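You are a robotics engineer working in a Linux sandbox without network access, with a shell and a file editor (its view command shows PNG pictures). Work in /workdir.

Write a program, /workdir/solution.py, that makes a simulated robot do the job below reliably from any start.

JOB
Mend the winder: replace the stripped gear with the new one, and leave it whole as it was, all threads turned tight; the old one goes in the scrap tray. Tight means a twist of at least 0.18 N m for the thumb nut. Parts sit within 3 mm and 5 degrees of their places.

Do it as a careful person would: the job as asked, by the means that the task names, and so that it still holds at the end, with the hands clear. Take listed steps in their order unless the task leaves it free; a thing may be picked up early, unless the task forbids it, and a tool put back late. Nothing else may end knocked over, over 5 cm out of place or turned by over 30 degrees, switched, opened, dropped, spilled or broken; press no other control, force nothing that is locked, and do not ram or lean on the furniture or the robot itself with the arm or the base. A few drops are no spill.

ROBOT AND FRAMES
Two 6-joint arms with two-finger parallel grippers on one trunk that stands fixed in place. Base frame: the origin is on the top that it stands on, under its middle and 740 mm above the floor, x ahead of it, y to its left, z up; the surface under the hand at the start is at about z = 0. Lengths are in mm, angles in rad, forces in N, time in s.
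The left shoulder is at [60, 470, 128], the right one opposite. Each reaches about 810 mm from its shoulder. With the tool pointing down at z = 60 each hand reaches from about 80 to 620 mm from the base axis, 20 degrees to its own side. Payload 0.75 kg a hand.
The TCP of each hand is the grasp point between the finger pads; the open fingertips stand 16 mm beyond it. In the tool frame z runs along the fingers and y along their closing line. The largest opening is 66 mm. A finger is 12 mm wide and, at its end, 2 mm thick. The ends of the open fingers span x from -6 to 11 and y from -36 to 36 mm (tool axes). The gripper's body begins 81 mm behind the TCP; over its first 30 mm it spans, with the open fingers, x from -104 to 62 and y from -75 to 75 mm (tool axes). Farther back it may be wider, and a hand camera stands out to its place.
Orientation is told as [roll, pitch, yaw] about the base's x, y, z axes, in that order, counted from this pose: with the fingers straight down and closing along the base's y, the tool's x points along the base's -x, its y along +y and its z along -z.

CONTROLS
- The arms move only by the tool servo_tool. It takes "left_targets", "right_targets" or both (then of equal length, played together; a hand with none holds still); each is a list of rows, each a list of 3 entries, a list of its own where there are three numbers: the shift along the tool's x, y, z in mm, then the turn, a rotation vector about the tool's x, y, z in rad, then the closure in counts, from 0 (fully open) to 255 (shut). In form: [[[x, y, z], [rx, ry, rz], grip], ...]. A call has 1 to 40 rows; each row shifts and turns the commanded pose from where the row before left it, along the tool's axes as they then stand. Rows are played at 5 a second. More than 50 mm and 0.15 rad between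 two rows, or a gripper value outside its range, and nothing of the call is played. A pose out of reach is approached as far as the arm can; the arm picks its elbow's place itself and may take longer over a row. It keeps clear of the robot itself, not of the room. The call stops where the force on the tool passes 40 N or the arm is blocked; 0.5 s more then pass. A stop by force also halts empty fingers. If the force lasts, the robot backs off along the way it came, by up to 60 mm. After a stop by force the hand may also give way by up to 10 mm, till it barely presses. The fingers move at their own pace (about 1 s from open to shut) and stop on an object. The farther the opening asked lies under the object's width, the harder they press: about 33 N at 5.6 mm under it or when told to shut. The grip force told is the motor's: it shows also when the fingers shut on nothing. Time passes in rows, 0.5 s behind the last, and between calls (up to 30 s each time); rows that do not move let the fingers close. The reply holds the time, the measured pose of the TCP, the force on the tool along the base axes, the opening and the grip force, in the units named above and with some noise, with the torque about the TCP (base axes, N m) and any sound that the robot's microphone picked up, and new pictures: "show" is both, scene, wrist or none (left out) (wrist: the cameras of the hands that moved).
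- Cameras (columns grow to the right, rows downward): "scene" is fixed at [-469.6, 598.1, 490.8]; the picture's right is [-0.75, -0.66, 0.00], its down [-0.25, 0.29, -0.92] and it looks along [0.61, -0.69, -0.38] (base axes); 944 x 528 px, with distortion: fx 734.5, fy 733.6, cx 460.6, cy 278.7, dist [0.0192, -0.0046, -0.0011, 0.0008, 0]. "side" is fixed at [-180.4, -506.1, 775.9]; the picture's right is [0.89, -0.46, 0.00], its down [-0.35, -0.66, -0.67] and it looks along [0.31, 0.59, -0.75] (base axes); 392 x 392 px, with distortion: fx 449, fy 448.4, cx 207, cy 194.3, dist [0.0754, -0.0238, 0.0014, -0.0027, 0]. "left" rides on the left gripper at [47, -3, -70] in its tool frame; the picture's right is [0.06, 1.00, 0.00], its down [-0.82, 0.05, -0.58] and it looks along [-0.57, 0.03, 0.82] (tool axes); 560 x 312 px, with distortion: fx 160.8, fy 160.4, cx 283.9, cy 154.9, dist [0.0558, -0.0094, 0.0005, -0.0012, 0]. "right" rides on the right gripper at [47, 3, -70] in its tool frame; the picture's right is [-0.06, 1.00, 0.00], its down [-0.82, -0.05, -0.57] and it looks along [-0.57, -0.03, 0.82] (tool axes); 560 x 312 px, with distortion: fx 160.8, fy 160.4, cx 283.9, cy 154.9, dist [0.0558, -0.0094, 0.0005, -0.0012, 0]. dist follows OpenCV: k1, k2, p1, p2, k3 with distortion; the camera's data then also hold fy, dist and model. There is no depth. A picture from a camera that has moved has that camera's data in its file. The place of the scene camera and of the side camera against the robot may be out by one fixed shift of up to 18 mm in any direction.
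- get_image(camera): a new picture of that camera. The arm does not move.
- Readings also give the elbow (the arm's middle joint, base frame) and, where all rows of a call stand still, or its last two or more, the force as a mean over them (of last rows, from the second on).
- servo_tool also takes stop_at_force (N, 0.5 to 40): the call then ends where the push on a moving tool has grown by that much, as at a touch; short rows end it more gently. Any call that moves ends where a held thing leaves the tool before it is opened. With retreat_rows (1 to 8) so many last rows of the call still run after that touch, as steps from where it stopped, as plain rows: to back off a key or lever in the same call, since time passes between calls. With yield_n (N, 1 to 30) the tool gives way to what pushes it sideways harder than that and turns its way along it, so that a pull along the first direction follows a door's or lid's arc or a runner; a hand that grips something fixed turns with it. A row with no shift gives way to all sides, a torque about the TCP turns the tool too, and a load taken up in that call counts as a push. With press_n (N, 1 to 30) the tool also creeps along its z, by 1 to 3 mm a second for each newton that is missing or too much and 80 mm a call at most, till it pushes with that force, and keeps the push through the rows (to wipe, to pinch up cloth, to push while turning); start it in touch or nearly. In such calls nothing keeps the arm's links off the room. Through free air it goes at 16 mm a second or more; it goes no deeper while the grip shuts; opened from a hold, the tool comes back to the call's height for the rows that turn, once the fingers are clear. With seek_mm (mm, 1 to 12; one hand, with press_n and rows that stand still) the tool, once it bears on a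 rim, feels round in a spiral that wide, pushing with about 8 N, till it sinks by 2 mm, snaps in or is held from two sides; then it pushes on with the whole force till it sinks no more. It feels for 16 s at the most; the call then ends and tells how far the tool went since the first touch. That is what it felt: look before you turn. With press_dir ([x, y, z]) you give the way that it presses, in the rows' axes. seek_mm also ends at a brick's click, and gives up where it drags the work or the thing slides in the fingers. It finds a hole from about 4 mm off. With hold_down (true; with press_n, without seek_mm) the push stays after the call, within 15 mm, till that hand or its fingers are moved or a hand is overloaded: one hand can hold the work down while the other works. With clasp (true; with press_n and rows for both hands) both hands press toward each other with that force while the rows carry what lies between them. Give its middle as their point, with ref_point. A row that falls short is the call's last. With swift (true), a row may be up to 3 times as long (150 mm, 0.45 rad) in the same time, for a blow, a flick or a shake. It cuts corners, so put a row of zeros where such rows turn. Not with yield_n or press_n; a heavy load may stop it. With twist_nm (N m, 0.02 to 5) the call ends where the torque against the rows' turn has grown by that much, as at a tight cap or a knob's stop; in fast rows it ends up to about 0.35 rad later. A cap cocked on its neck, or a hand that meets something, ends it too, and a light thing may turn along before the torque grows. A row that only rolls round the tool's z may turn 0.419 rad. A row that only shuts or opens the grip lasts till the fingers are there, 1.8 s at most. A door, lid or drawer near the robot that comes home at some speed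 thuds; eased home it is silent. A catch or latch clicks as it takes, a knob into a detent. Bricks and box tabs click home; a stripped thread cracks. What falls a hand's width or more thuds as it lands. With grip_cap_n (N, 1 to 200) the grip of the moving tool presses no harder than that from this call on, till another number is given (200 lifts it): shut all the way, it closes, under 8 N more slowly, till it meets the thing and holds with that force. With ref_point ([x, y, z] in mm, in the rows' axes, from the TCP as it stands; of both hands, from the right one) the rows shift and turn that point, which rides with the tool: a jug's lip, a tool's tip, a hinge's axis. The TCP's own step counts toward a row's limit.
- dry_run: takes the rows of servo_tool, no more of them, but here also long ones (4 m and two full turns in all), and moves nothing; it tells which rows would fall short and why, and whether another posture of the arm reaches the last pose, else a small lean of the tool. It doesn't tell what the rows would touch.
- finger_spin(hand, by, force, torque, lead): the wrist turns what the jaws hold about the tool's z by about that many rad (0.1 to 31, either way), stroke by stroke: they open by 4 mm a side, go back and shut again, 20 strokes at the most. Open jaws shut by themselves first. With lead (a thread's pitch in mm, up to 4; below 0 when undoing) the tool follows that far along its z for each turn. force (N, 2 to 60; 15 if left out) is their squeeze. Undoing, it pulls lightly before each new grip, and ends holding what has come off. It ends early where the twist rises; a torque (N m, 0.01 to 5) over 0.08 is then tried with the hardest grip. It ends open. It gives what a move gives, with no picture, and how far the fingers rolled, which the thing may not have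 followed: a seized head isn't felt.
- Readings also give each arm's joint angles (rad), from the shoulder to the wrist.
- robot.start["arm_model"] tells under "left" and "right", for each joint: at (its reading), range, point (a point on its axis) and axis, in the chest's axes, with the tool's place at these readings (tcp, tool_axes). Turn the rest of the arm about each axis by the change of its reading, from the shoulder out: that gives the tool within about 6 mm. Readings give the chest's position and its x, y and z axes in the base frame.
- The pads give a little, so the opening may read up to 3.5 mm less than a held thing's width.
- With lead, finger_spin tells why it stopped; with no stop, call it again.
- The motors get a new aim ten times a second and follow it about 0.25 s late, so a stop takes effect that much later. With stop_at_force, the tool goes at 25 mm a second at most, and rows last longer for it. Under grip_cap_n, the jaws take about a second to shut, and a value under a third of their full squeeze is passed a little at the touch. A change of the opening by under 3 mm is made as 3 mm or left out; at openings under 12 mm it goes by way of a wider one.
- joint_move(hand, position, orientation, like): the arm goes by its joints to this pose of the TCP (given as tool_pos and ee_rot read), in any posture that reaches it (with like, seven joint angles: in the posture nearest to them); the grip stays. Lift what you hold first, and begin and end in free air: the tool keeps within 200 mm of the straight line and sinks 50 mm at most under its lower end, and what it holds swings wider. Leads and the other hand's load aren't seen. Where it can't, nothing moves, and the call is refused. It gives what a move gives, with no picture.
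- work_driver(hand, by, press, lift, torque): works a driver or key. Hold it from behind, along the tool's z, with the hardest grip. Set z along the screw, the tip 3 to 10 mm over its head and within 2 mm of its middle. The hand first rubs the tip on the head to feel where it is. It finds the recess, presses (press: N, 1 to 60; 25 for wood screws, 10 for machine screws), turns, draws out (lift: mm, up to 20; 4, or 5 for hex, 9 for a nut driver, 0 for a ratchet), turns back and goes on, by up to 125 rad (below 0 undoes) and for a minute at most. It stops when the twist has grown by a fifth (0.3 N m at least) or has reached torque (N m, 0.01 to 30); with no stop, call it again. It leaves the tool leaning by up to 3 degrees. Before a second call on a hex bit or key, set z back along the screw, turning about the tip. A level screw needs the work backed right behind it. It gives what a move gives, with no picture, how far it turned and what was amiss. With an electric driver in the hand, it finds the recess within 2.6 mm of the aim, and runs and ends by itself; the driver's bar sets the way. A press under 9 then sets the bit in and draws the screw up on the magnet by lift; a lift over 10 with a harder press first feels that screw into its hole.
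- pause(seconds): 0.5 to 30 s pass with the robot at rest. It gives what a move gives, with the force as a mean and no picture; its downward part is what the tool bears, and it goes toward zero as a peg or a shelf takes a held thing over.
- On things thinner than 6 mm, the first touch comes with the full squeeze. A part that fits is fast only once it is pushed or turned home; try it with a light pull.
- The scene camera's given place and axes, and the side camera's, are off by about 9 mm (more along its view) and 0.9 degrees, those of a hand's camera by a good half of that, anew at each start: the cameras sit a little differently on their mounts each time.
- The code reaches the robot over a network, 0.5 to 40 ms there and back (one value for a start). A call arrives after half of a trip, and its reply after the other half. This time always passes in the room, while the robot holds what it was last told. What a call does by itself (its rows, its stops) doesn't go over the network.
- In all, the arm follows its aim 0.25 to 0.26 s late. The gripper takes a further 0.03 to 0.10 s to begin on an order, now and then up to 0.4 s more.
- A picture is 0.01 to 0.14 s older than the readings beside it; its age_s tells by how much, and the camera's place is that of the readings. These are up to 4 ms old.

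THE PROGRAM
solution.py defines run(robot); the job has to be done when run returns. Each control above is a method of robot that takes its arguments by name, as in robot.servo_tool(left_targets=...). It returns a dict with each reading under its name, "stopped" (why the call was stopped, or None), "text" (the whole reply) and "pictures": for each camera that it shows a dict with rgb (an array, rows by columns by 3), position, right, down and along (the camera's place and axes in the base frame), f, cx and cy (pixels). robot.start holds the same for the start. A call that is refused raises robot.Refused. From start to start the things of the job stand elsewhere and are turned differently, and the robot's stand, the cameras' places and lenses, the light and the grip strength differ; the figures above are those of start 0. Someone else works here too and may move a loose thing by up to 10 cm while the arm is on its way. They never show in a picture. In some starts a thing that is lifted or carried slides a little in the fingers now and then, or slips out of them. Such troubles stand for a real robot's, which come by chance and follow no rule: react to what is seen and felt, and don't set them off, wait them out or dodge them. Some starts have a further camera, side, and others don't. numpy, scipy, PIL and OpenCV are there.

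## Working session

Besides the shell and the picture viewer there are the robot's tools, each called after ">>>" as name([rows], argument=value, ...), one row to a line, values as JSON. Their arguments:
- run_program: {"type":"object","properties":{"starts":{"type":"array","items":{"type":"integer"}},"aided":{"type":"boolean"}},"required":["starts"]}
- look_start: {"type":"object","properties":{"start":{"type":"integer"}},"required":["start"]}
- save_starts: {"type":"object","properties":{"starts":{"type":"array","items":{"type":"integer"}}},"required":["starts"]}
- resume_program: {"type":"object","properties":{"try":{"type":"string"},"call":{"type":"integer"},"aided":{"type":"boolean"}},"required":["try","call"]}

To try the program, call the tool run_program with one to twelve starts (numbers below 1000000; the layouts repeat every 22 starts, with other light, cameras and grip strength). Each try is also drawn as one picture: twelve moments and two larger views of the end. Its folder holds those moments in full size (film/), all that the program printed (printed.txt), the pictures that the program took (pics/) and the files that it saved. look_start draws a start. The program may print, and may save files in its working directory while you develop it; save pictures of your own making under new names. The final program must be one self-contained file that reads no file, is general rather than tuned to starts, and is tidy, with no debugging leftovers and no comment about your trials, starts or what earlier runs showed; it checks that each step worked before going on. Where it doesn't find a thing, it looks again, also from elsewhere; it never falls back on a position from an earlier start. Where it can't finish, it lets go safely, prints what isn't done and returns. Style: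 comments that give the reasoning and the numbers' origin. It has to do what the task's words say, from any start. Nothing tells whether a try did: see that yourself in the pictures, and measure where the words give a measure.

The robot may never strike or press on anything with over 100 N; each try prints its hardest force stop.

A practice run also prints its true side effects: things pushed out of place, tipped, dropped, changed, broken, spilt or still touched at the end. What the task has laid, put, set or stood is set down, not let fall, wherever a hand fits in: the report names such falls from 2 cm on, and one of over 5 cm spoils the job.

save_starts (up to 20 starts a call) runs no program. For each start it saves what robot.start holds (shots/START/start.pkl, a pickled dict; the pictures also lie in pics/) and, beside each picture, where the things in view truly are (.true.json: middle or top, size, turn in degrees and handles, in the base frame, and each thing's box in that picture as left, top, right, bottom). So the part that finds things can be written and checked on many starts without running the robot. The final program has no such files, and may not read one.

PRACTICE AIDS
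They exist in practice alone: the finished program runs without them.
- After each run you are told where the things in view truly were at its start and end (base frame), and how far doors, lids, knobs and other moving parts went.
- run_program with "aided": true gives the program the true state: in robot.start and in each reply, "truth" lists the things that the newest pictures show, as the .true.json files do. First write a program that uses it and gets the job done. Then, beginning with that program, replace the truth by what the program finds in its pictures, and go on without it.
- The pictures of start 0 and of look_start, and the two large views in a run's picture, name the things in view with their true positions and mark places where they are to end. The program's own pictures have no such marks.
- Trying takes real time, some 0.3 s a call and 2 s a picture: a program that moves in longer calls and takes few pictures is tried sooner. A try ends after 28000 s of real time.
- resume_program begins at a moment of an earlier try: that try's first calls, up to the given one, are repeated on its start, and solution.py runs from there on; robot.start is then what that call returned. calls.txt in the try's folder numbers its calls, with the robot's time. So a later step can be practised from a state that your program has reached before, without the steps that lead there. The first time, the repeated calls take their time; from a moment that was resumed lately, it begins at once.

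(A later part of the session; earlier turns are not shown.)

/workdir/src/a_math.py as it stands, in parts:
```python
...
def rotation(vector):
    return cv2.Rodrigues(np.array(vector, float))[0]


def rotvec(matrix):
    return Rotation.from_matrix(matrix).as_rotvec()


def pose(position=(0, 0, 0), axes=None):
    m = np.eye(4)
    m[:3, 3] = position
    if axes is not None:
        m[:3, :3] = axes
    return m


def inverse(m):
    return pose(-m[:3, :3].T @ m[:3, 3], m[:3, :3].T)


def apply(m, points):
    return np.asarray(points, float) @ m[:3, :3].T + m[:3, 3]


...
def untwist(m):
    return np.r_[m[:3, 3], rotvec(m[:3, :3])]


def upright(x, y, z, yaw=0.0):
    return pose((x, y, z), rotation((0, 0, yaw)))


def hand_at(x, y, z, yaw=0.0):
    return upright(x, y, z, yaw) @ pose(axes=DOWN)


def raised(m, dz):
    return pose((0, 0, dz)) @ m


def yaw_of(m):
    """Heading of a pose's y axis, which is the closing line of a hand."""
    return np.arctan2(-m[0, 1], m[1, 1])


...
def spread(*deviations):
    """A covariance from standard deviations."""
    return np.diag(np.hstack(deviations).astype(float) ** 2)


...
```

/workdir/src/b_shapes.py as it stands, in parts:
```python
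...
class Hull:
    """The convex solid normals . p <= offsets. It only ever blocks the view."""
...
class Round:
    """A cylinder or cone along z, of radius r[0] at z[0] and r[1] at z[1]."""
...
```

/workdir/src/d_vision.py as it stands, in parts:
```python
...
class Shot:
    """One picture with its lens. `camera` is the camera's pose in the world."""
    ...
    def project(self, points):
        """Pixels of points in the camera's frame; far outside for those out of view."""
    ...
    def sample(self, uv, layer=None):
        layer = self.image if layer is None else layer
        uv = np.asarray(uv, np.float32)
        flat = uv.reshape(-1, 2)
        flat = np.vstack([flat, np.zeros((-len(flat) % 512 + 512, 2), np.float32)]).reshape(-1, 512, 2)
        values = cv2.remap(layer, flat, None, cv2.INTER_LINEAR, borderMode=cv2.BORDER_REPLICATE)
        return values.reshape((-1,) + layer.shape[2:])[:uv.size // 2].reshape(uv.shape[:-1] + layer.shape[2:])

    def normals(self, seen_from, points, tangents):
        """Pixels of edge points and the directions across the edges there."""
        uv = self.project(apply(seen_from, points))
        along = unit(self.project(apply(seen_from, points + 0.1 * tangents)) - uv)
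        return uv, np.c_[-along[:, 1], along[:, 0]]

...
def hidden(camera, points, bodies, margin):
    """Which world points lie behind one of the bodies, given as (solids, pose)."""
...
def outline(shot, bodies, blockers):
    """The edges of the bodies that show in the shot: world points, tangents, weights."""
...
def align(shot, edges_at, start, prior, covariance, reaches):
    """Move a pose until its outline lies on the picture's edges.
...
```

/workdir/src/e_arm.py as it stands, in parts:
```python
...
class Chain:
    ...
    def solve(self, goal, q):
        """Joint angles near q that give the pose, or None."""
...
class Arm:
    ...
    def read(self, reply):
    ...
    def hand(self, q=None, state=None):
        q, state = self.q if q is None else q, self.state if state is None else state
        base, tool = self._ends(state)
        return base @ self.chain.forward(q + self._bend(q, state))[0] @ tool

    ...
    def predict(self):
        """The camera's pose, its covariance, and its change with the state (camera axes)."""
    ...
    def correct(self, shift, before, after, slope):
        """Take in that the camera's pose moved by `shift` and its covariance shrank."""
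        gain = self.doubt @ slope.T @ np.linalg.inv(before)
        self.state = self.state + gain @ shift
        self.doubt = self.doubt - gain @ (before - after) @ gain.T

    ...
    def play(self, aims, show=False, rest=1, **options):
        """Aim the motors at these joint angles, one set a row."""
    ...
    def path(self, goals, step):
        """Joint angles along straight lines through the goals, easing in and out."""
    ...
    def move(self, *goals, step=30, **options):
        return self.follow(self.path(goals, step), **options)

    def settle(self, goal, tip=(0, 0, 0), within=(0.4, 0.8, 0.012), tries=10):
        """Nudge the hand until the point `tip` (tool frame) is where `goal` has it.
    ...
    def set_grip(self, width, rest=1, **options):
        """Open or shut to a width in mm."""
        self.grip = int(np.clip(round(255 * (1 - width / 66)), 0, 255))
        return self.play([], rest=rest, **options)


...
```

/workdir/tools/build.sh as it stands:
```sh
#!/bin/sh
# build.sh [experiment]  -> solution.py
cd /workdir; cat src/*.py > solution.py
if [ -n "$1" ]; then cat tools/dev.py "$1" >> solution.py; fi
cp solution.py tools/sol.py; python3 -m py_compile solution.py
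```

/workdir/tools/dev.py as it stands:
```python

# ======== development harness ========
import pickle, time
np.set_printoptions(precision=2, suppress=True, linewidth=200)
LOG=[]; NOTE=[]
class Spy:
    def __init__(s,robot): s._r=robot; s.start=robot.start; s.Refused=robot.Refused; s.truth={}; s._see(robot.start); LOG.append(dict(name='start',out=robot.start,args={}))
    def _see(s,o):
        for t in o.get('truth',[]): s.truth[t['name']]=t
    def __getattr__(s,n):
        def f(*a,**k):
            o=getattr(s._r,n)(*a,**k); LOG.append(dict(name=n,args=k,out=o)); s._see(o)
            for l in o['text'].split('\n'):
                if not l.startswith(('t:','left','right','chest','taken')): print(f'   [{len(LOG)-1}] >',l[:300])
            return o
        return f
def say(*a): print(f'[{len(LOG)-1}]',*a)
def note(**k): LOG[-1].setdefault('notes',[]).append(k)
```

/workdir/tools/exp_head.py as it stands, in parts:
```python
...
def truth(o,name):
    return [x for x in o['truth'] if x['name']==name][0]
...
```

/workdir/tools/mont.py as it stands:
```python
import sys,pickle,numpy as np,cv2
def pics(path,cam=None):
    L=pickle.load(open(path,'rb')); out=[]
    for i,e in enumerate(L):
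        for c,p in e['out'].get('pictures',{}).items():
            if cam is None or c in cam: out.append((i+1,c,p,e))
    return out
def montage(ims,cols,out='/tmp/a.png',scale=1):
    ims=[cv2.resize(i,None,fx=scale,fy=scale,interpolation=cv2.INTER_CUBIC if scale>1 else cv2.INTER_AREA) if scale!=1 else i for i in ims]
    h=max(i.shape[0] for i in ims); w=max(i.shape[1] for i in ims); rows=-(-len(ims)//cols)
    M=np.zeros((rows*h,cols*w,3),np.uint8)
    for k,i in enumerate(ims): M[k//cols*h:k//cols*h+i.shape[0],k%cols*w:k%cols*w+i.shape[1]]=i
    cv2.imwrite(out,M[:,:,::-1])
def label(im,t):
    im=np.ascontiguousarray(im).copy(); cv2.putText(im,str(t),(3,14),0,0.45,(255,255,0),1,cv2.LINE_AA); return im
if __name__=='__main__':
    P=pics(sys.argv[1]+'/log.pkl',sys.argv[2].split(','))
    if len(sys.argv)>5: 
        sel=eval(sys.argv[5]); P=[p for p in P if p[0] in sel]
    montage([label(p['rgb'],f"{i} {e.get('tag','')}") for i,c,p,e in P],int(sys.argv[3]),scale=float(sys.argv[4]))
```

View /tmp/b.png

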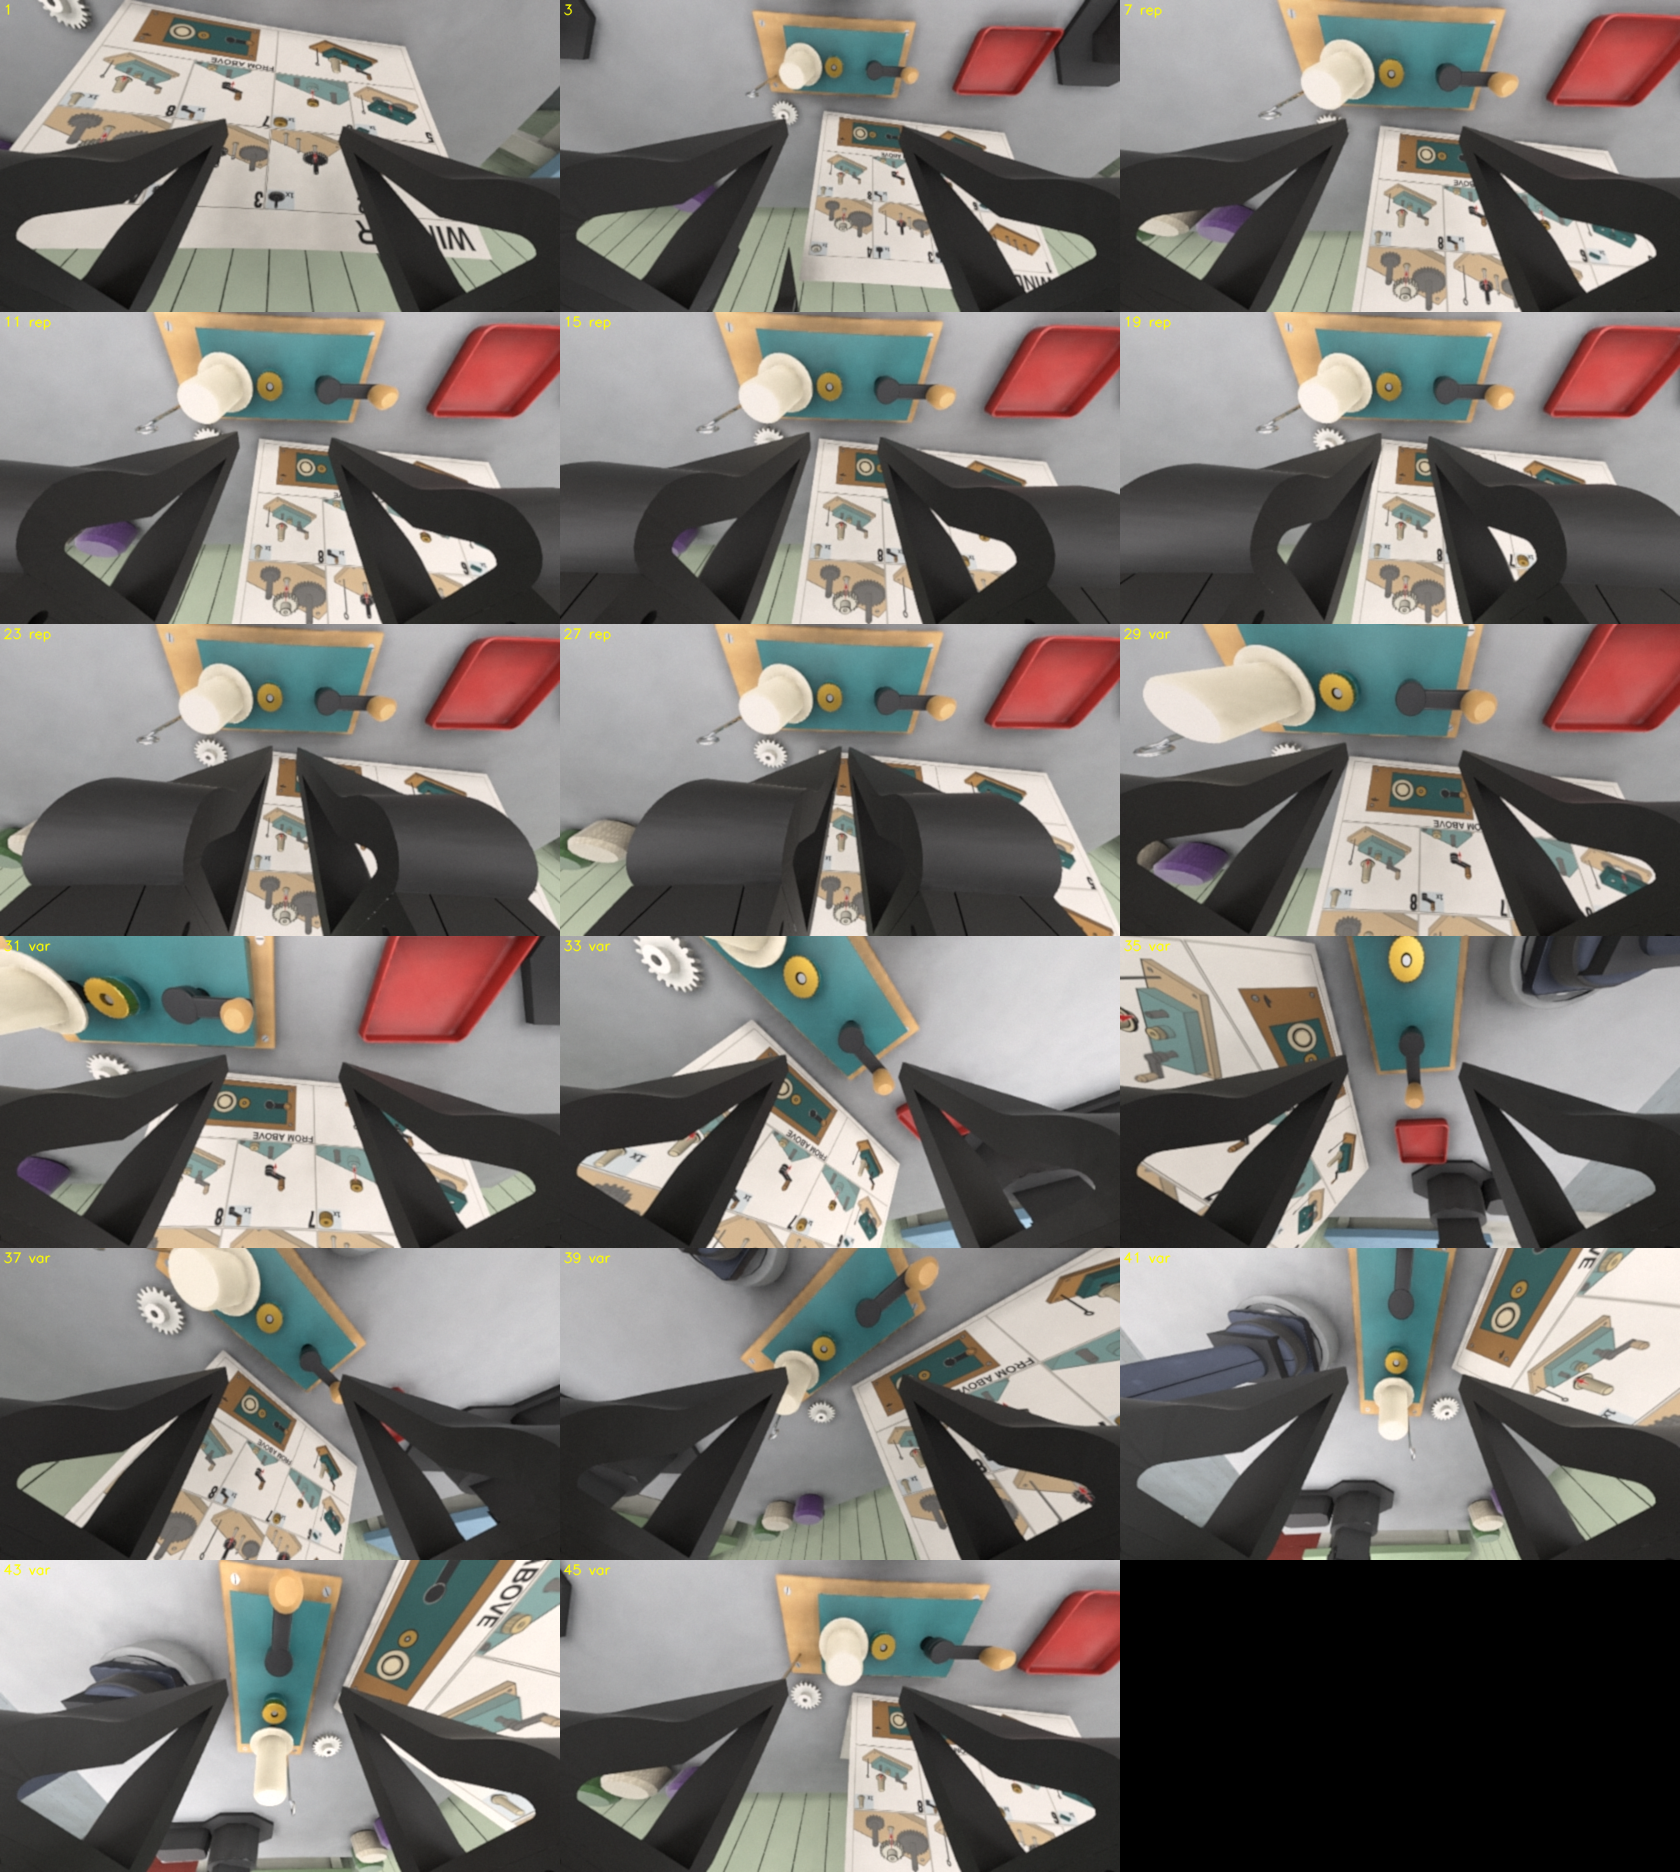

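```bash
cd /workdir; cat > src/c_parts.py <<'EOF'

# ---------------------------------------------------------------- the things
# Sizes in mm, measured in the hand camera's pictures. The world frame stands on
# the table under the winder's stud, with y towards the crank.


class Part:
    """A loose part. Its own frame lies at its foot, on the axis by which it is fitted."""

    def __init__(self, name, solids, home):
        self.name, self.solids, self.home = name, solids, home
        self.pose, self.fitted = home, True


PLATE = [Box((-57, 57), (-124, 124), (0, 16), "wood")]
DRIVE_AT, SPINDLE_AT = (0, 60), (0, -45)
SHAFTS = [Round(7, (43.3, 64), at=DRIVE_AT, rims=(False, False))]


def winder_parts():
    cone = [Round(13.3, (0, 13), "cream"), Round(27.1, (13, 15.3), "cream"),
            Round((18, 15), (15.3, 78.2), "cream", rims=(True, False)), Round((15, 13), (78.2, 81), "cream")]
    crank = [Round(11.9, (0, 19.3), "black"), Box((-7, 7), (0, 51), (11, 16.2), "black"),
             Round(9.2, (16.2, 47), "wood", at=(0, 43))]
    nut = [Round(13, (0, 12), "brass")]
    cover = [Box((-43.9, 43.9), (-74, 104), (0, 27), "teal"), Round(12.5, (27, 42.2), "teal")]
    return [Part("yarn cone", cone, upright(*SPINDLE_AT, 58)), Part("crank", crank, upright(*DRIVE_AT, 64)),
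            Part("thumb nut", nut, upright(0, 0, 58.5)), Part("cover", cover, upright(0, 0, 16.3))]


def finger_solids(width):
    """The fingers and their knuckles in the tool frame, at this opening."""
    solids = []
    for s in (-1, 1):
        inner, far = ([0, -s, -0.1], -width / 2 - 1.6), ([-1, 0, 0.363], 6.7)
        finger = [inner, far, ([0, s, 0.44], width / 2 + 8.9), ([1, 0, 0.197], 12.2), ([0, 0, 1], 16)]
        knuckle = [inner, far, ([1, 0, 0], 16), ([0, 0, 1], -18)]
        solids += [Hull(*zip(*finger)), Hull(*zip(*knuckle))]
    return solids


def finger_edges(width):
    """The fingers' edges as the hand camera sees them: points and tangents in the tool frame."""
    points, tangents = [], []
    for s in (-1, 1):
        half = s * width / 2
        for tip, way, lengths in (((9, half + 1.87 * s, 16), (0.197, 0.44 * s, -1), np.linspace(2, 34, 12)),
                                  ((-0.9, half, 16), (-0.363, 0.1 * s, -1), np.linspace(2, 50, 14)),
                                  ((0, half, 16), (1, 0, 0), np.linspace(1, 6, 3))):
            points.append(tip + np.outer(lengths, way))
            tangents.append(np.tile(way, (len(lengths), 1)))
    return np.vstack(points), np.vstack(tangents)
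EOF
cat > src/f_look.py <<'EOF'

# ---------------------------------------------------------------- finding things


def find_mount(shot, nominal, width):
    """The camera's true place on the hand, from the outline of the fingers."""
    back = inverse(nominal)
    points, tangents = finger_edges(width)
    points, tangents = apply(back, points), tangents @ back[:3, :3].T
    shot.camera = np.eye(4)
    grey = np.log(cv2.GaussianBlur(shot.image.mean(2), (0, 0), 1.5) + 10)
    across = shot.normals(np.eye(4), points, tangents)[1]
    a = np.arange(-11, 11.1, 1.0)
    shifts = np.stack(np.meshgrid(a, a, 2 * a), -1).reshape(-1, 3)
    uv = shot.project(points + shifts[:, None])
    contrast = np.minimum(np.abs(shot.sample(uv + 2 * across, grey) - shot.sample(uv - 2 * across, grey)), 0.6)
    fit = align(shot, lambda m: (apply(m, points), tangents, np.ones(len(points))),
                pose(shifts[contrast.sum(1).argmax()]), np.eye(4), spread([4, 4, 7], [0.006] * 3), (4, 3, 2, 1.5))
    return nominal @ inverse(fit.pose), fit.match
EOF
cat > tools/x_head.py <<'EOF'
from scipy.optimize import minimize
def coarse(shot,bodies,blockers):
    C=shot.camera
    im=cv2.GaussianBlur(shot.image,(0,0),1); s=im.sum(2)+20; teal=np.clip((np.minimum(im[...,1],im[...,2])-im[...,0])/s/.1,0,1); wood=np.clip((im[...,0]-im[...,2])/s/.15,0,1)
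    gx,gy=np.meshgrid(np.arange(-75,76,5.),np.arange(-140,141,5.)); gx=gx.ravel();gy=gy.ravel()
    cov=(abs(gx)<44)&(gy>-74)&(gy<104); pl=(abs(gx)<57)&(abs(gy)<124); P=np.c_[gx,gy,np.where(cov,44.5,16.5)]
    ok=~hidden(C,P,bodies+blockers,0); P=P[ok];cov=cov[ok];pl=pl[ok]
    cam=lambda x:pose(C[:3,3]+x[:3],rotation(x[3:])@C[:3,:3])
    def sc(x):
        u=shot.project(apply(inverse(cam(x)),P)); t,w=shot.sample(u,teal),shot.sample(u,wood)
        return -(np.where(cov,t-w,np.where(pl,w-t,-w-t))).sum()+(x[3:]**2).sum()/.03**2
    x=min((np.r_[a,b,c,0,0,0] for a in range(-30,31,6) for b in range(-30,31,6) for c in(-12,0,12)),key=sc)
    S=np.r_[5,5,5,.03,.03,.03]; r=minimize(lambda y:sc(y*S),x/S,method='Powell',options=dict(xtol=.05,ftol=1e-4))
    return cam(r.x*S)
class X:
    def __init__(s,robot):
        s.r=robot; s.a=a=Arm(robot,'left'); c=robot.truth['thumb nut']['centre']; s.c=np.array([c[0],c[1],0]); a.base=upright(-c[0],-c[1],0)
        s.cone,s.crank,s.nut,s.cover=s.parts=winder_parts(); s.held=None; s.extra=[]
        a.mount,m=find_mount(Shot(robot.start['pictures']['left']),a.mount,a.width); say('mount',a.mount[:3,3],m)
    def look(s,first=False,tag=''):
        a=s.a; pic=a.reply.get('pictures',{}).get('left') if s.fresh() else None
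        if pic is None: pic=s.r.get_image(camera='left')['pictures']['left']
        shot=Shot(pic); C0,before,slope=a.predict(); shot.camera=C0
        bodies=[(PLATE+SHAFTS+s.extra,np.eye(4))]+[(p.solids,p.pose) for p in s.parts if p.fitted]
        blockers=[(finger_solids(a.width),a.hand())]
        if s.held: blockers.append((s.held.solids,a.hand()@s.grasp))
        start=C0
        if first: start=C0@inverse(coarse(shot,bodies,blockers))@C0
        fit=align(shot,lambda w:outline(shot,[(so,w@inverse(C0)@p) for so,p in bodies],blockers),start,C0,before,(5,3,2,1.5))
        h0=a.hand()
        if fit.match>.4: a.correct(untwist(inverse(fit.pose)@C0),before,fit.covariance,slope)
        h=a.hand(); shot.camera=h@a.mount; note(camera=shot.camera,hand=h,tag=tag,mount=a.mount,width=a.width); LOG[-1]['tag']=tag
        say('look',tag,'match %.2f n %d'%(fit.match,fit.count),'hand',h[:3,3],'moved',h[:3,3]-h0[:3,3],'tilt',np.degrees(rotvec(h[:3,:3]@hand_at(0,0,0,yaw_of(h))[:3,:3].T))[:2])
        return shot
    def fresh(s): return LOG[-1]['out'] is s.a.reply
    def st(s,t=''):
        a=s.a; say(t,'hand',a.hand()[:3,3],'yaw %.2f w %.1f gf %.1f'%(yaw_of(a.hand()),a.width,a.reply['left_grasp_force']),'F',a.force,'Tz %.2f'%a.torque[2],'aim-read',(a.aim[:3,3]-a.reading[:3,3]))
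    def tr(s,n):
        t=s.r.truth.get(n); 
        if t: say('   truth',n,np.array(t['centre'])-s.c,t['yaw'],t['tilt'],t['foot_top_z'])
    def H(s,x,y,z,yaw=0): return hand_at(x,y,z,yaw)@pose((-3,0,0))
    def pick(s,part,x,y,z,yaw,opening,above=50,cap=None,lift=60):
        a=s.a; a.grip=int(255*(1-opening/66)); g=s.H(x,y,z,yaw)
        a.move(raised(g,above),show=True); s.look(tag='above'); a.move(raised(g,above/3),step=15,show=True); s.look(tag='near'); a.settle(raised(g,above/3),within=(1,2,.02))
        a.move(g,step=10); a.settle(g,within=(.7,1,.015),tries=4); s.look(tag='at'); a.settle(g,within=(.7,1,.015),tries=4); s.st('open')
        a.set_grip(0,rest=3,show=True,**({'grip_cap_n':cap} if cap else {})); s.st('shut'); s.look(tag='shut')
        if lift:
            s.grasp=inverse(a.hand())@part.pose; s.held=part; part.fitted=False
            for dz in lift if isinstance(lift,tuple) else (lift,):
                a.move(raised(g,dz),step=8,show=True); s.st('lifted'); s.look(tag='lift'); s.tr(part.name)
    def park(s,x,y,yaw,height,opening):
        a=s.a; p=s.held; g=upright(x,y,0,yaw)@inverse(s.grasp); g=hand_at(*g[:3,3],yaw_of(g))
        a.move(raised(a.hand(),max(0,height-a.hand()[2,3])),raised(g,height-g[2,3])); a.move(raised(g,15),show=True); s.look(tag='park'); s.tr(p.name)
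        a.move(raised(g,-2),step=5,show=True); s.st('down'); s.tr(p.name)
        a.set_grip(opening,rest=2); p.pose=upright(x,y,0,yaw); s.held=None
        a.move(raised(g,height-g[2,3]),step=20,show=True); s.look(tag='parked'); s.tr(p.name)
def run(robot):
    try: main(Spy(robot))
    finally: pickle.dump(LOG,open('log.pkl','wb'))
EOF
cat > /tmp/e.py <<'EOF'
def main(robot):
    x=X(robot); a=x.a
    h=a.hand(); a.move(raised(h,max(0,330-h[2,3])),hand_at(0,20,330),hand_at(0,20,260),show=True); x.look(True,'first')
    a.move(hand_at(0,30,210,.7),show=True); x.look(True,'b')
    a.move(hand_at(0,0,210,-.5),show=True); x.look(True,'c')
    x.pick(x.cone,0,-45,128,0,55,lift=(10,50))
    x.park(-105,-150,0,190,55)
    x.pick(x.crank,0,60,84,1.3,45,lift=(10,40))
    x.park(0,165,0,150,45)
    x.pick(x.nut,0,0,77,0,45,lift=0)
    o=robot.finger_spin(hand='left',by=-6,force=25,lead=-1.5); a.read(o); x.st('spun'); x.look(tag='spun'); x.tr('thumb nut'); print(o['text'])
    a.grip=int(255*(1-a.width/66)); a.play([],rest=2); x.st('zero rows')
EOF
cat tools/x_head.py /tmp/e.py > /tmp/exp.py; tools/build.sh /tmp/exp.py
```

```text
(no output)
```

>>> run_program(starts=[5], aided=true)

```text
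start 5: the program ran to its end; ended at 140 s after 36 calls; force stops 0; side effects: winder cover is still touched; picture: runs/006_start5/film.png
truly, at the start (base frame, mm): drive gear middle [235.0, 160.0, 47.0], turned -90.0 degrees; cone gear middle [235.0, 55.0, 44.0], turned -90.0 degrees; new gear middle [307.0, -101.0, 11.0], turned -74.0 degrees; gear cover middle [235.0, 115.0, 37.0], turned -90.0 degrees; thumb nut middle [235.0, 100.0, 65.0], turned -90.0 degrees; crank middle [235.0, 181.0, 88.0], turned -90.0 degrees; yarn cone middle [235.0, 55.0, 99.0], turned -90.0 degrees; winder scrap top [230.0, 390.0, 4.0], turned -90.0 degrees; scrap tray middle [230.0, 390.0, 11.0], turned -90.0 degrees; leaflet middle [535.0, 228.0, 133.0], turned -79.0 degrees; yarn cake middle [565.0, -405.0, 30.0], turned -180.0 degrees; yarn cake middle [600.0, -510.0, 30.0], turned -180.0 degrees
truly, at the end (base frame, mm): drive gear middle [235.0, 160.0, 47.0], turned -90.0 degrees; cone gear middle [235.0, 55.0, 44.0], turned -87.0 degrees; new gear middle [307.0, -101.0, 11.0], turned -74.0 degrees; gear cover middle [236.0, 115.0, 37.0], turned -91.0 degrees; thumb nut middle [235.0, 100.0, 65.0], turned 0.0 degrees; crank middle [234.0, 294.0, 20.0], turned -95.0 degrees; yarn cone middle [131.0, -50.0, 41.0], turned -90.0 degrees; winder scrap top [230.0, 390.0, 4.0], turned -90.0 degrees; scrap tray middle [230.0, 390.0, 11.0], turned -90.0 degrees; leaflet middle [535.0, 228.0, 133.0], turned -79.0 degrees; yarn cake middle [565.0, -405.0, 30.0], turned -180.0 degrees; yarn cake middle [600.0, -510.0, 30.0], turned -180.0 degrees
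 [  0.38  63.38 124.  ] moved [-0.03  0.13 -0.17] tilt [0.12 0.07]
[22]    truth crank [  0.  82. 128.] -89.0 0 [105.0, 152.0]
[24] look park match 0.85 n 66 hand [  3.03 166.41  35.64] moved [ 0.6  -0.62 -0.94] tilt [-0.02 -0.09]
[24]    truth crank [  1. 185.  41.] -90.0 0 [17.0, 64.0]
[25] down hand [  1.2  165.33  18.88] yaw 1.30 w 22.2 gf 33.1 F [ 1.5 -0.4  6.8] Tz 0.06 aim-read [-2.26  3.65 -4.91]
[25]    truth crank [ -1. 184.  24.] -90.0 0 [0.0, 48.0]
[27] look parked match 0.84 n 100 hand [ -0.7  166.93 149.89] moved [-0.54 -0.03 -0.14] tilt [-0.17  0.18]
[27]    truth crank [ -1. 194.  20.] -95.0 17 [-13.0, 52.0]
[28] look above match 0.78 n 347 hand [  4.02  -0.17 125.24] moved [-0.15  0.41 -0.28] tilt [-0.07  0.  ]
[29] look near match 0.77 n 310 hand [ 3.49 -0.92 92.12] moved [ 0.05 -0.28  0.3 ] tilt [0.12 0.06]
[32] look at match 0.70 n 297 hand [ 2.72 -0.16 77.42] moved [ 0.01  0.22 -0.5 ] tilt [0.02 0.09]
[32] open hand [ 2.72 -0.16 77.42] yaw -0.00 w 45.2 gf 0.1 F [ 1.2 -2.5  6.3] Tz 0.03 aim-read [-1.13  2.07 -4.84]
[33] shut hand [ 3.03  0.05 77.21] yaw -0.00 w 25.8 gf 32.7 F [ 1.5 -0.8  9.4] Tz 0.03 aim-read [-1.43  1.87 -4.64]
[33] look shut match 0.70 n 277 hand [ 3.09  0.08 77.18] moved [ 0.06  0.03 -0.04] tilt [0.04 0.03]
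   [34] > fingers rolled: -1.641
   [34] > strokes: 4
[34] spun hand [ 3.67  0.5  61.87] yaw 1.94 w 65.6 gf 0.1 F [-1.6  2.1  2.6] Tz 0.04 aim-read [-2.83  0.97 10.86]
[35] look spun match 0.66 n 195 hand [ 3.52  0.94 62.13] moved [-0.31  0.37 -0.06] tilt [0.58 2.97]
[35]    truth thumb nut [ 0.  0. 65.] 0.0 0 [59.0, 71.0]
t: 139.2
left_tool_pos: [244.8, 105.3, 60.5]
left_ee_rot: [-0.01, -0.068, 1.942]
left_ft_force: [-1.6, 2.1, 2.6]
left_mean force: [-3.01, -2.05, 5.26]
left_ft_torque: [-0.18, 0.03, 0.04]
left_gripper_width: 65.6
left_grasp_force: 0.1
left_joint angles: [1.11, 0.33, 0.0, 1.7, -0.017, 1.178, 3.058]
left_elbow: [128.0, 333.1, 392.9]
right_tool_pos: [300.0, -470.1, 325.9]
right_ee_rot: [0.0, 0.009, 0.0]
right_ft_force: [0.3, 0.1, 0.2]
right_mean force: [0.03, 0.2, -0.14]
right_ft_torque: [-0.01, 0.01, 0.01]
right_gripper_width: 66.0
right_grasp_force: 0.0
right_joint angles: [0.0, -0.337, 0.0, 1.587, 0.0, 1.902, 0.0]
right_elbow: [16.9, -469.8, 430.9]
chest position: [-0.0, -0.0, 128.0]
chest axes: [[1.0, 0.0, 0.0], [0.0, 1.0, 0.0], [0.0, 0.0, 1.0]]
fingers rolled: -1.641
strokes: 4
[36] zero rows hand [ 3.5   1.04 61.91] yaw 1.95 w 65.6 gf 0.1 F [-3.   0.8  4. ] Tz 0.03 aim-read [-2.83  0.87 11.06]
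```

```bash
cd /workdir; cat runs/006_start5/printed.txt | head -45; cat runs/006_start5/calls.txt | tail -8 | cut -c1-200; python3 tools/mont.py runs/006_start5 left 3 1
```

```text
[0] mount [ 53.75  -8.44 -70.8 ] 0.9655172413793104
[1] look first match 0.82 n 742 hand [ -6.53  15.05 260.05] moved [-6.33 -3.95  3.35] tilt [-2.59  2.13]
[2] look b match 0.77 n 579 hand [  0.81  31.29 208.15] moved [-0.99  0.51 -0.34] tilt [ 0.29 -0.17]
[3] look c match 0.73 n 651 hand [ -1.6    0.25 210.01] moved [-0.22 -0.03 -0.65] tilt [0.08 0.15]
[4] look above match 0.75 n 670 hand [  3.86 -45.44 177.49] moved [ 0.52  0.24 -0.51] tilt [-0.03 -0.24]
[5] look near match 0.67 n 619 hand [  2.83 -45.27 145.32] moved [ 0.63 -0.34 -0.22] tilt [-0.1   0.04]
[7] look at match 0.70 n 597 hand [  3.02 -44.72 127.87] moved [-0.06  0.11 -0.05] tilt [ 0.26 -0.06]
[7] open hand [  3.02 -44.72 127.87] yaw 0.00 w 55.0 gf 0.1 F [ 0.6 -2.6  6. ] Tz 0.07 aim-read [-0.31  0.59 -4.3 ]
[8] shut hand [  3.43 -44.72 127.46] yaw -0.00 w 30.8 gf 33.6 F [ 1.  -3.6 10.2] Tz 0.03 aim-read [-0.71  0.59 -3.9 ]
[8] look shut match 0.65 n 594 hand [  3.46 -44.82 127.46] moved [ 0.03 -0.11 -0.01] tilt [ 0.26 -0.16]
[9] lifted hand [  3.4  -44.99 133.95] yaw -0.00 w 30.8 gf 33.3 F [ 0.7  0.  -9.9] Tz 0.00 aim-read [-0.7  -1.15 18.45]
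[9] look lift match 0.66 n 427 hand [  3.38 -44.92 134.06] moved [-0.    0.07  0.1 ] tilt [0.47 0.02]
[9]    truth yarn cone [  0. -45. 105.] -90.0 0 [65.0, 146.0]
   [10] > heard: pop
[10] lifted hand [  3.15 -46.34 178.59] yaw -0.01 w 30.8 gf 32.8 F [-0.4  1.3 -8.9] Tz -0.02 aim-read [-1.38  1.66 15.87]
[10] look lift match 0.78 n 437 hand [  3.15 -46.15 178.56] moved [ 0.07  0.18 -0.07] tilt [0.24 0.1 ]
[10]    truth yarn cone [  0. -46. 149.] -90.0 1 [109.0, 190.0]
[12] look park match 0.65 n 70 hand [ -99.38 -151.85   85.17] moved [ 1.24 -1.21  0.85] tilt [ 0.16 -0.05]
[12]    truth yarn cone [-102. -152.   56.] -90.0 1 [15.0, 97.0]
[13] down hand [-100.64 -149.49   70.03] yaw -0.00 w 30.8 gf 32.7 F [  3.6 -16.5  16. ] Tz 0.00 aim-read [-3.06  0.78 -5.78]
[13]    truth yarn cone [-104. -149.   41.] -90.0 1 [0.0, 82.0]
[15] look parked match 0.92 n 305 hand [-100.99 -150.19  188.61] moved [-0.44  0.12  0.31] tilt [ 0.   -0.13]
[15]    truth yarn cone [-104. -150.   41.] -90.0 0 [0.0, 81.0]
[16] look above match 0.83 n 289 hand [ -0.12  64.73 135.16] moved [-0.19  0.41 -0.66] tilt [-0.63 -0.04]
[17] look near match 0.83 n 264 hand [  0.16  62.91 102.24] moved [-0.07  0.2   0.23] tilt [-0.72 -0.25]
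[19] look at match 0.71 n 236 hand [ 0.29 63.03 84.16] moved [-0.28 -0.13  0.24] tilt [-0.05 -0.06]
[19] open hand [ 0.29 63.03 84.16] yaw 1.29 w 44.8 gf 0.0 F [ 0.6 -0.6  5.7] Tz 0.04 aim-read [-0.82  1.02 -3.68]
[20] shut hand [ 0.79 62.94 83.64] yaw 1.29 w 22.2 gf 33.0 F [-0.5  1.9  3.5] Tz -0.01 aim-read [-1.32  1.12 -3.18]
[20] look shut match 0.70 n 197 hand [ 0.93 62.87 83.61] moved [ 0.12 -0.07 -0.03] tilt [-0.01 -0.17]
[21] lifted hand [ 0.1  63.13 92.69] yaw 1.30 w 22.2 gf 32.9 F [  2.1  -1.6 -11. ] Tz -0.06 aim-read [ 0.62 -2.91 12.86]
[21] look lift match 0.85 n 103 hand [ 0.27 63.27 92.71] moved [0.15 0.14 0.02] tilt [-0.27 -0.19]
[21]    truth crank [-1. 82. 97.] -90.0 0 [73.0, 120.0]
   [22] > heard: pop
[22] lifted hand [  0.4   63.29 124.19] yaw 1.30 w 22.2 gf 33.3 F [ 0.3  0.4 -9.5] Tz -0.11 aim-read [ 0.32 -2.14 12.13]
[22] look lift match 0.92 n 131 hand [  0.38  63.38 124.  ] moved [-0.03  0.13 -0.17] tilt [0.12 0.07]
[22]    truth crank [  0.  82. 128.] -89.0 0 [105.0, 152.0]
[24] look park match 0.85 n 66 hand [  3.03 166.41  35.64] moved [ 0.6  -0.62 -0.94] tilt [-0.02 -0.09]
[24]    truth crank [  1. 185.  41.] -90.0 0 [17.0, 64.0]
[25] down hand [  1.2  165.33  18.88] yaw 1.30 w 22.2 gf 33.1 F [ 1.5 -0.4  6.8] Tz 0.06 aim-read [-2.26  3.65 -4.91]
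[25]    truth crank [ -1. 184.  24.] -90.0 0 [0.0, 48.0]
[27] look parked match 0.84 n 100 hand [ -0.7  166.93 149.89] moved [-0.54 -0.03 -0.14] tilt [-0.17  0.18]
[27]    truth crank [ -1. 194.  20.] -95.0 17 [-13.0, 52.0]
[28] look above match 0.78 n 347 hand [  4.02  -0.17 125.24] moved [-0.15  0.41 -0.28] tilt [-0.07  0.  ]
[29] look near match 0.77 n 310 hand [ 3.49 -0.92 92.12] moved [ 0.05 -0.28  0.3 ] tilt [0.12 0.06]
[32] look at match 0.70 n 297 hand [ 2.72 -0.16 77.42] moved [ 0.01  0.22 -0.5 ] tilt [0.02 0.09]
29 58.6 s servo_tool
30 59.5 s servo_tool
31 61.1 s servo_tool
32 61.1 s get_image
33 62.7 s servo_tool
34 139.2 s finger_spin
35 139.2 s get_image
36 140.2 s servo_tool
```

View /tmp/a.png

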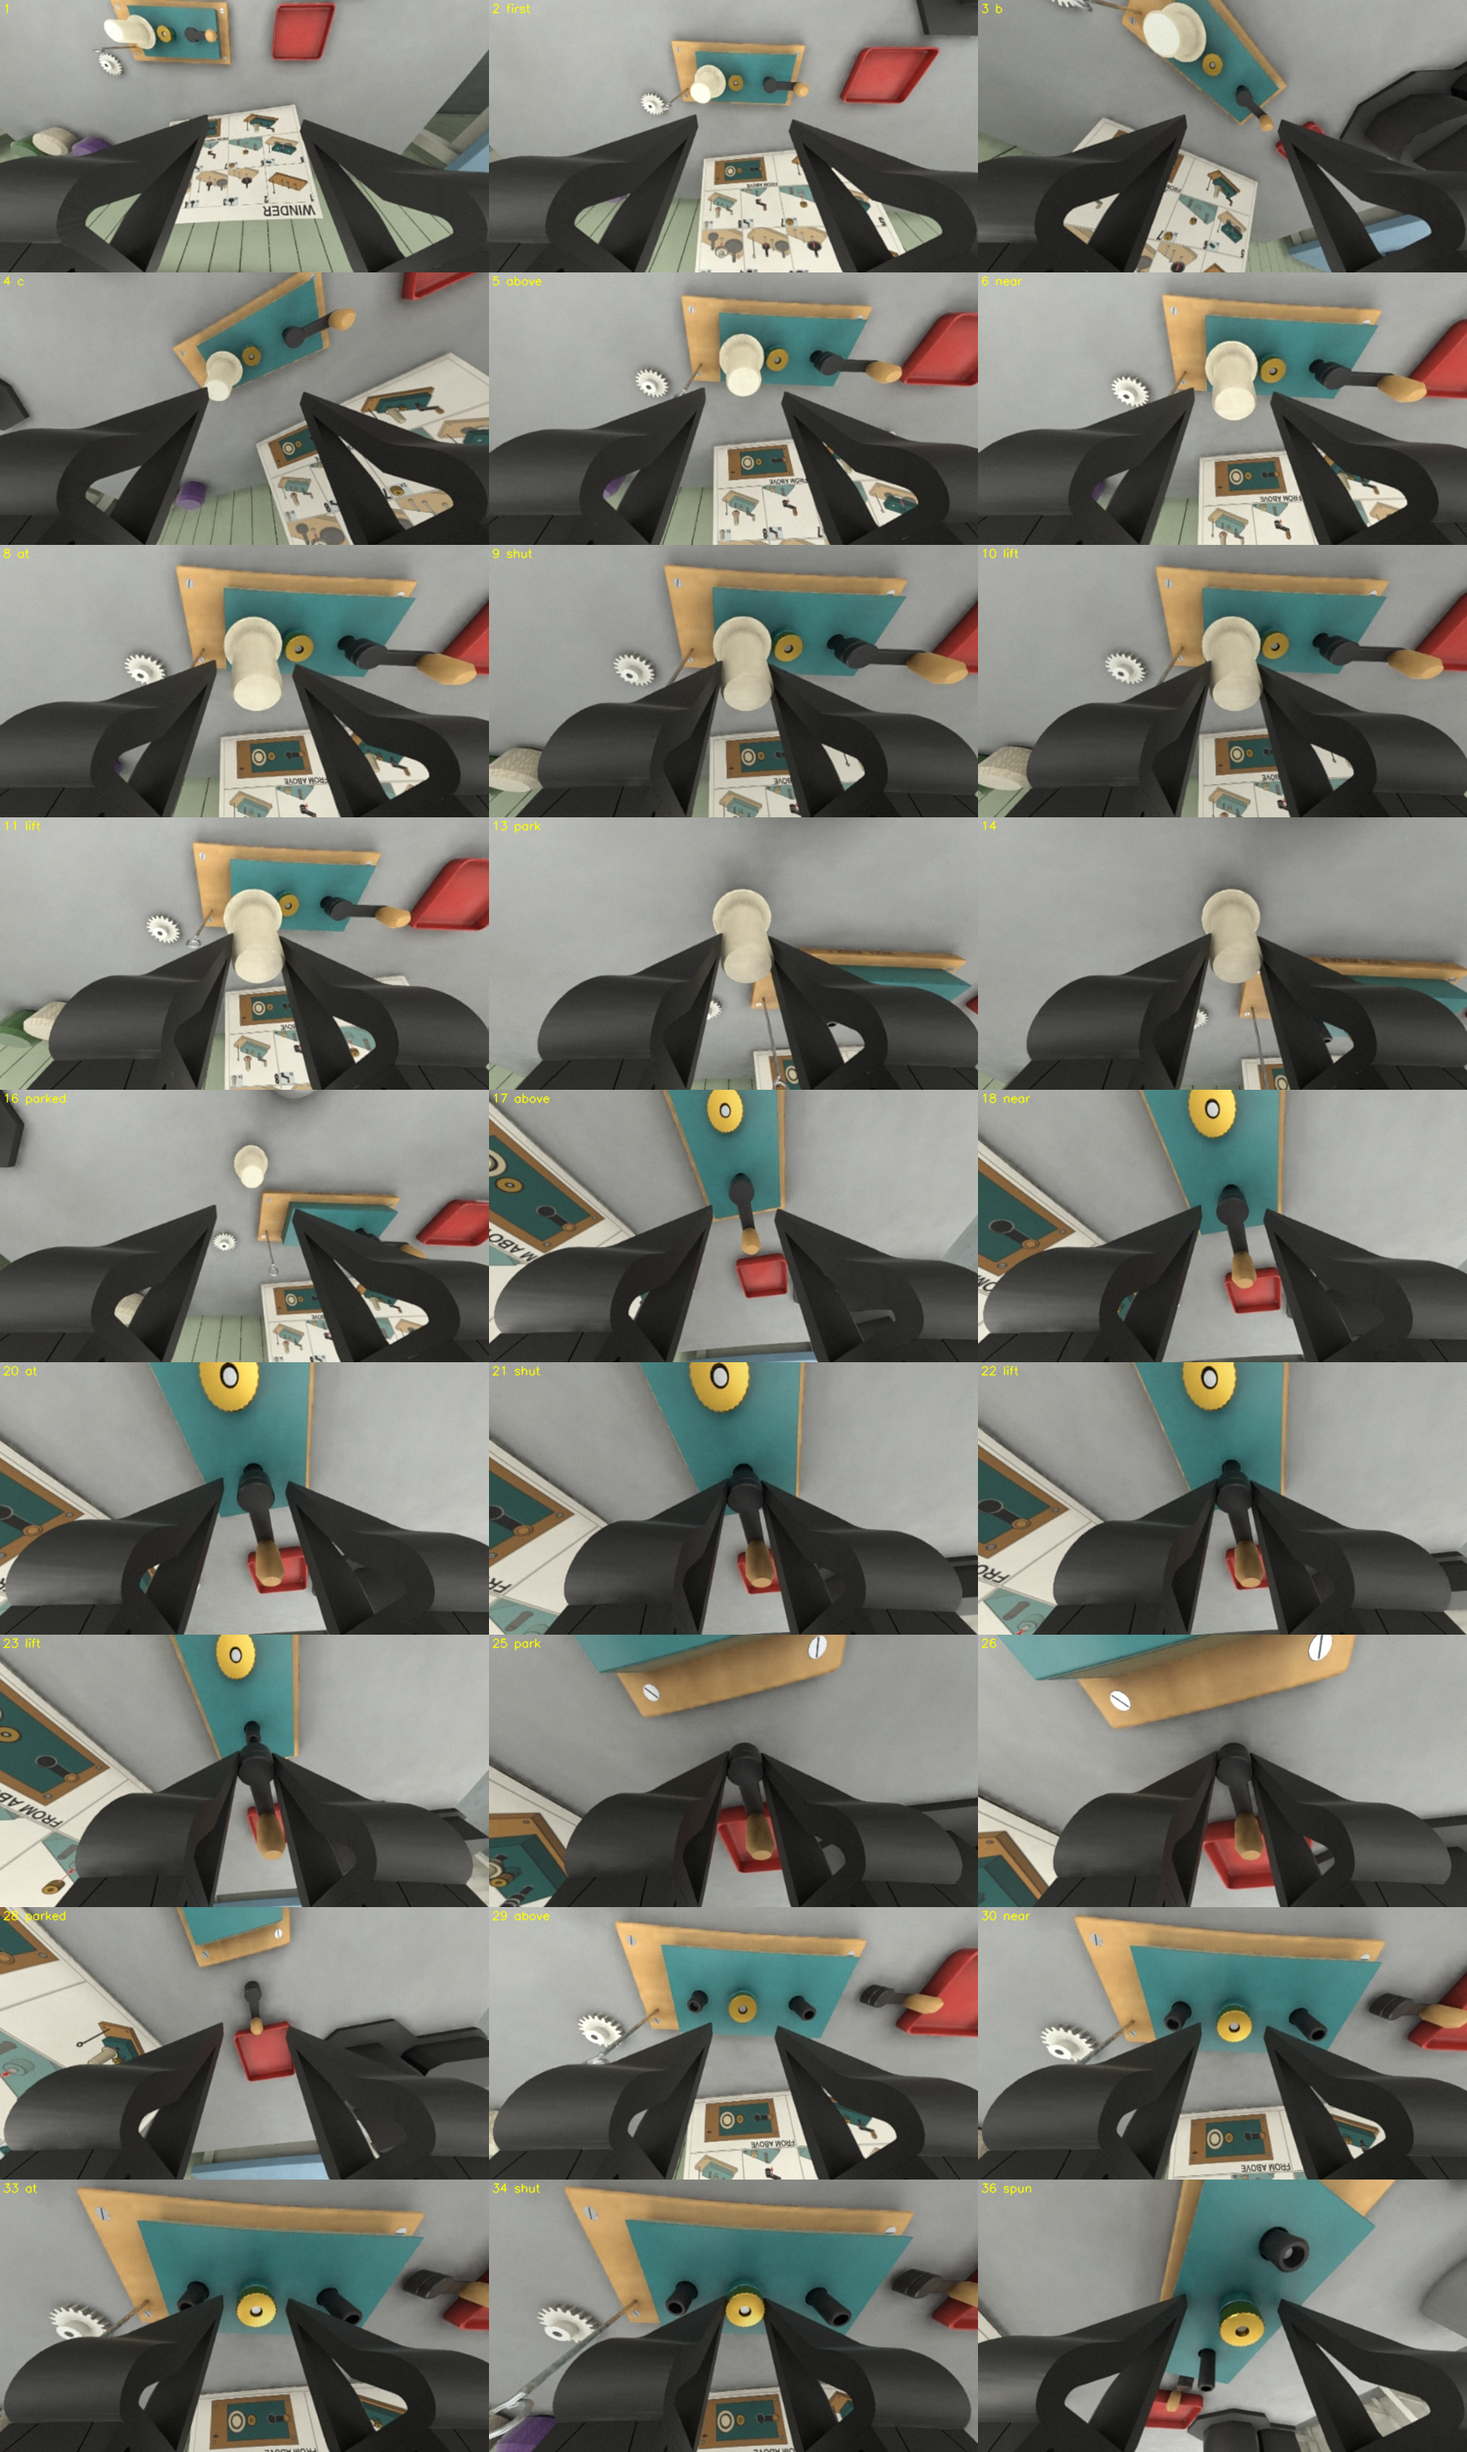

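```bash
cd /workdir; cat >> tools/x_head.py <<'EOF'
def save(x,name):
    r=x.r; x.r=x.a.robot=None; pickle.dump(x,open(f'ck_{name}.pkl','wb')); x.r=x.a.robot=r; say('CHECKPOINT',name)
def load(robot,path):
    x=pickle.load(open(path,'rb')); x.r=x.a.robot=robot; return x
EOF
cat > /tmp/e.py <<'EOF'
def main(robot):
    import os
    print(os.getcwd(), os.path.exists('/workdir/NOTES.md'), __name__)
    x=X(robot); a=x.a
    h=a.hand(); a.move(raised(h,max(0,330-h[2,3])),hand_at(0,20,330),hand_at(0,20,260),show=True); x.look(True,'first')
    a.move(hand_at(0,30,210,.7),show=True); x.look(True,'b')
    x.pick(x.cone,0,-45,128,0,55,lift=(50,))
    x.park(-105,-150,0,190,55)
    x.pick(x.crank,0,60,84,1.3,45,lift=(40,))
    x.park(0,165,0,150,45)
    a.grip=int(255*(1-40/66)); a.move(hand_at(0,0,110,-1.5),show=True); x.look(tag='over nut')
    z=77
    for k in range(8):
        g=hand_at(0,0,z,-1.5); a.move(g,step=10,show=True); x.look(tag='k%d'%k); x.tr('thumb nut'); a.settle(g,within=(.7,1,.015),tries=4); x.st('open')
        a.set_grip(0,rest=1)
        q=a.chain.solve(a.aim,a.q)
        for d in (.1,.2,2.7):
            q=q+[0,0,0,0,0,d]; a.play([q],rest=0); x.st('turned')
        a.set_grip(40,rest=1,show=True); x.look(tag='turned'); x.tr('thumb nut')
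        t=robot.truth['thumb nut']; z=t['foot_top_z'][0]+18
        if z>82: break
        a.move(hand_at(0,0,z,0))
EOF
cat tools/x_head.py /tmp/e.py > /tmp/exp.py; tools/build.sh /tmp/exp.py
```

```text
(no output)
```

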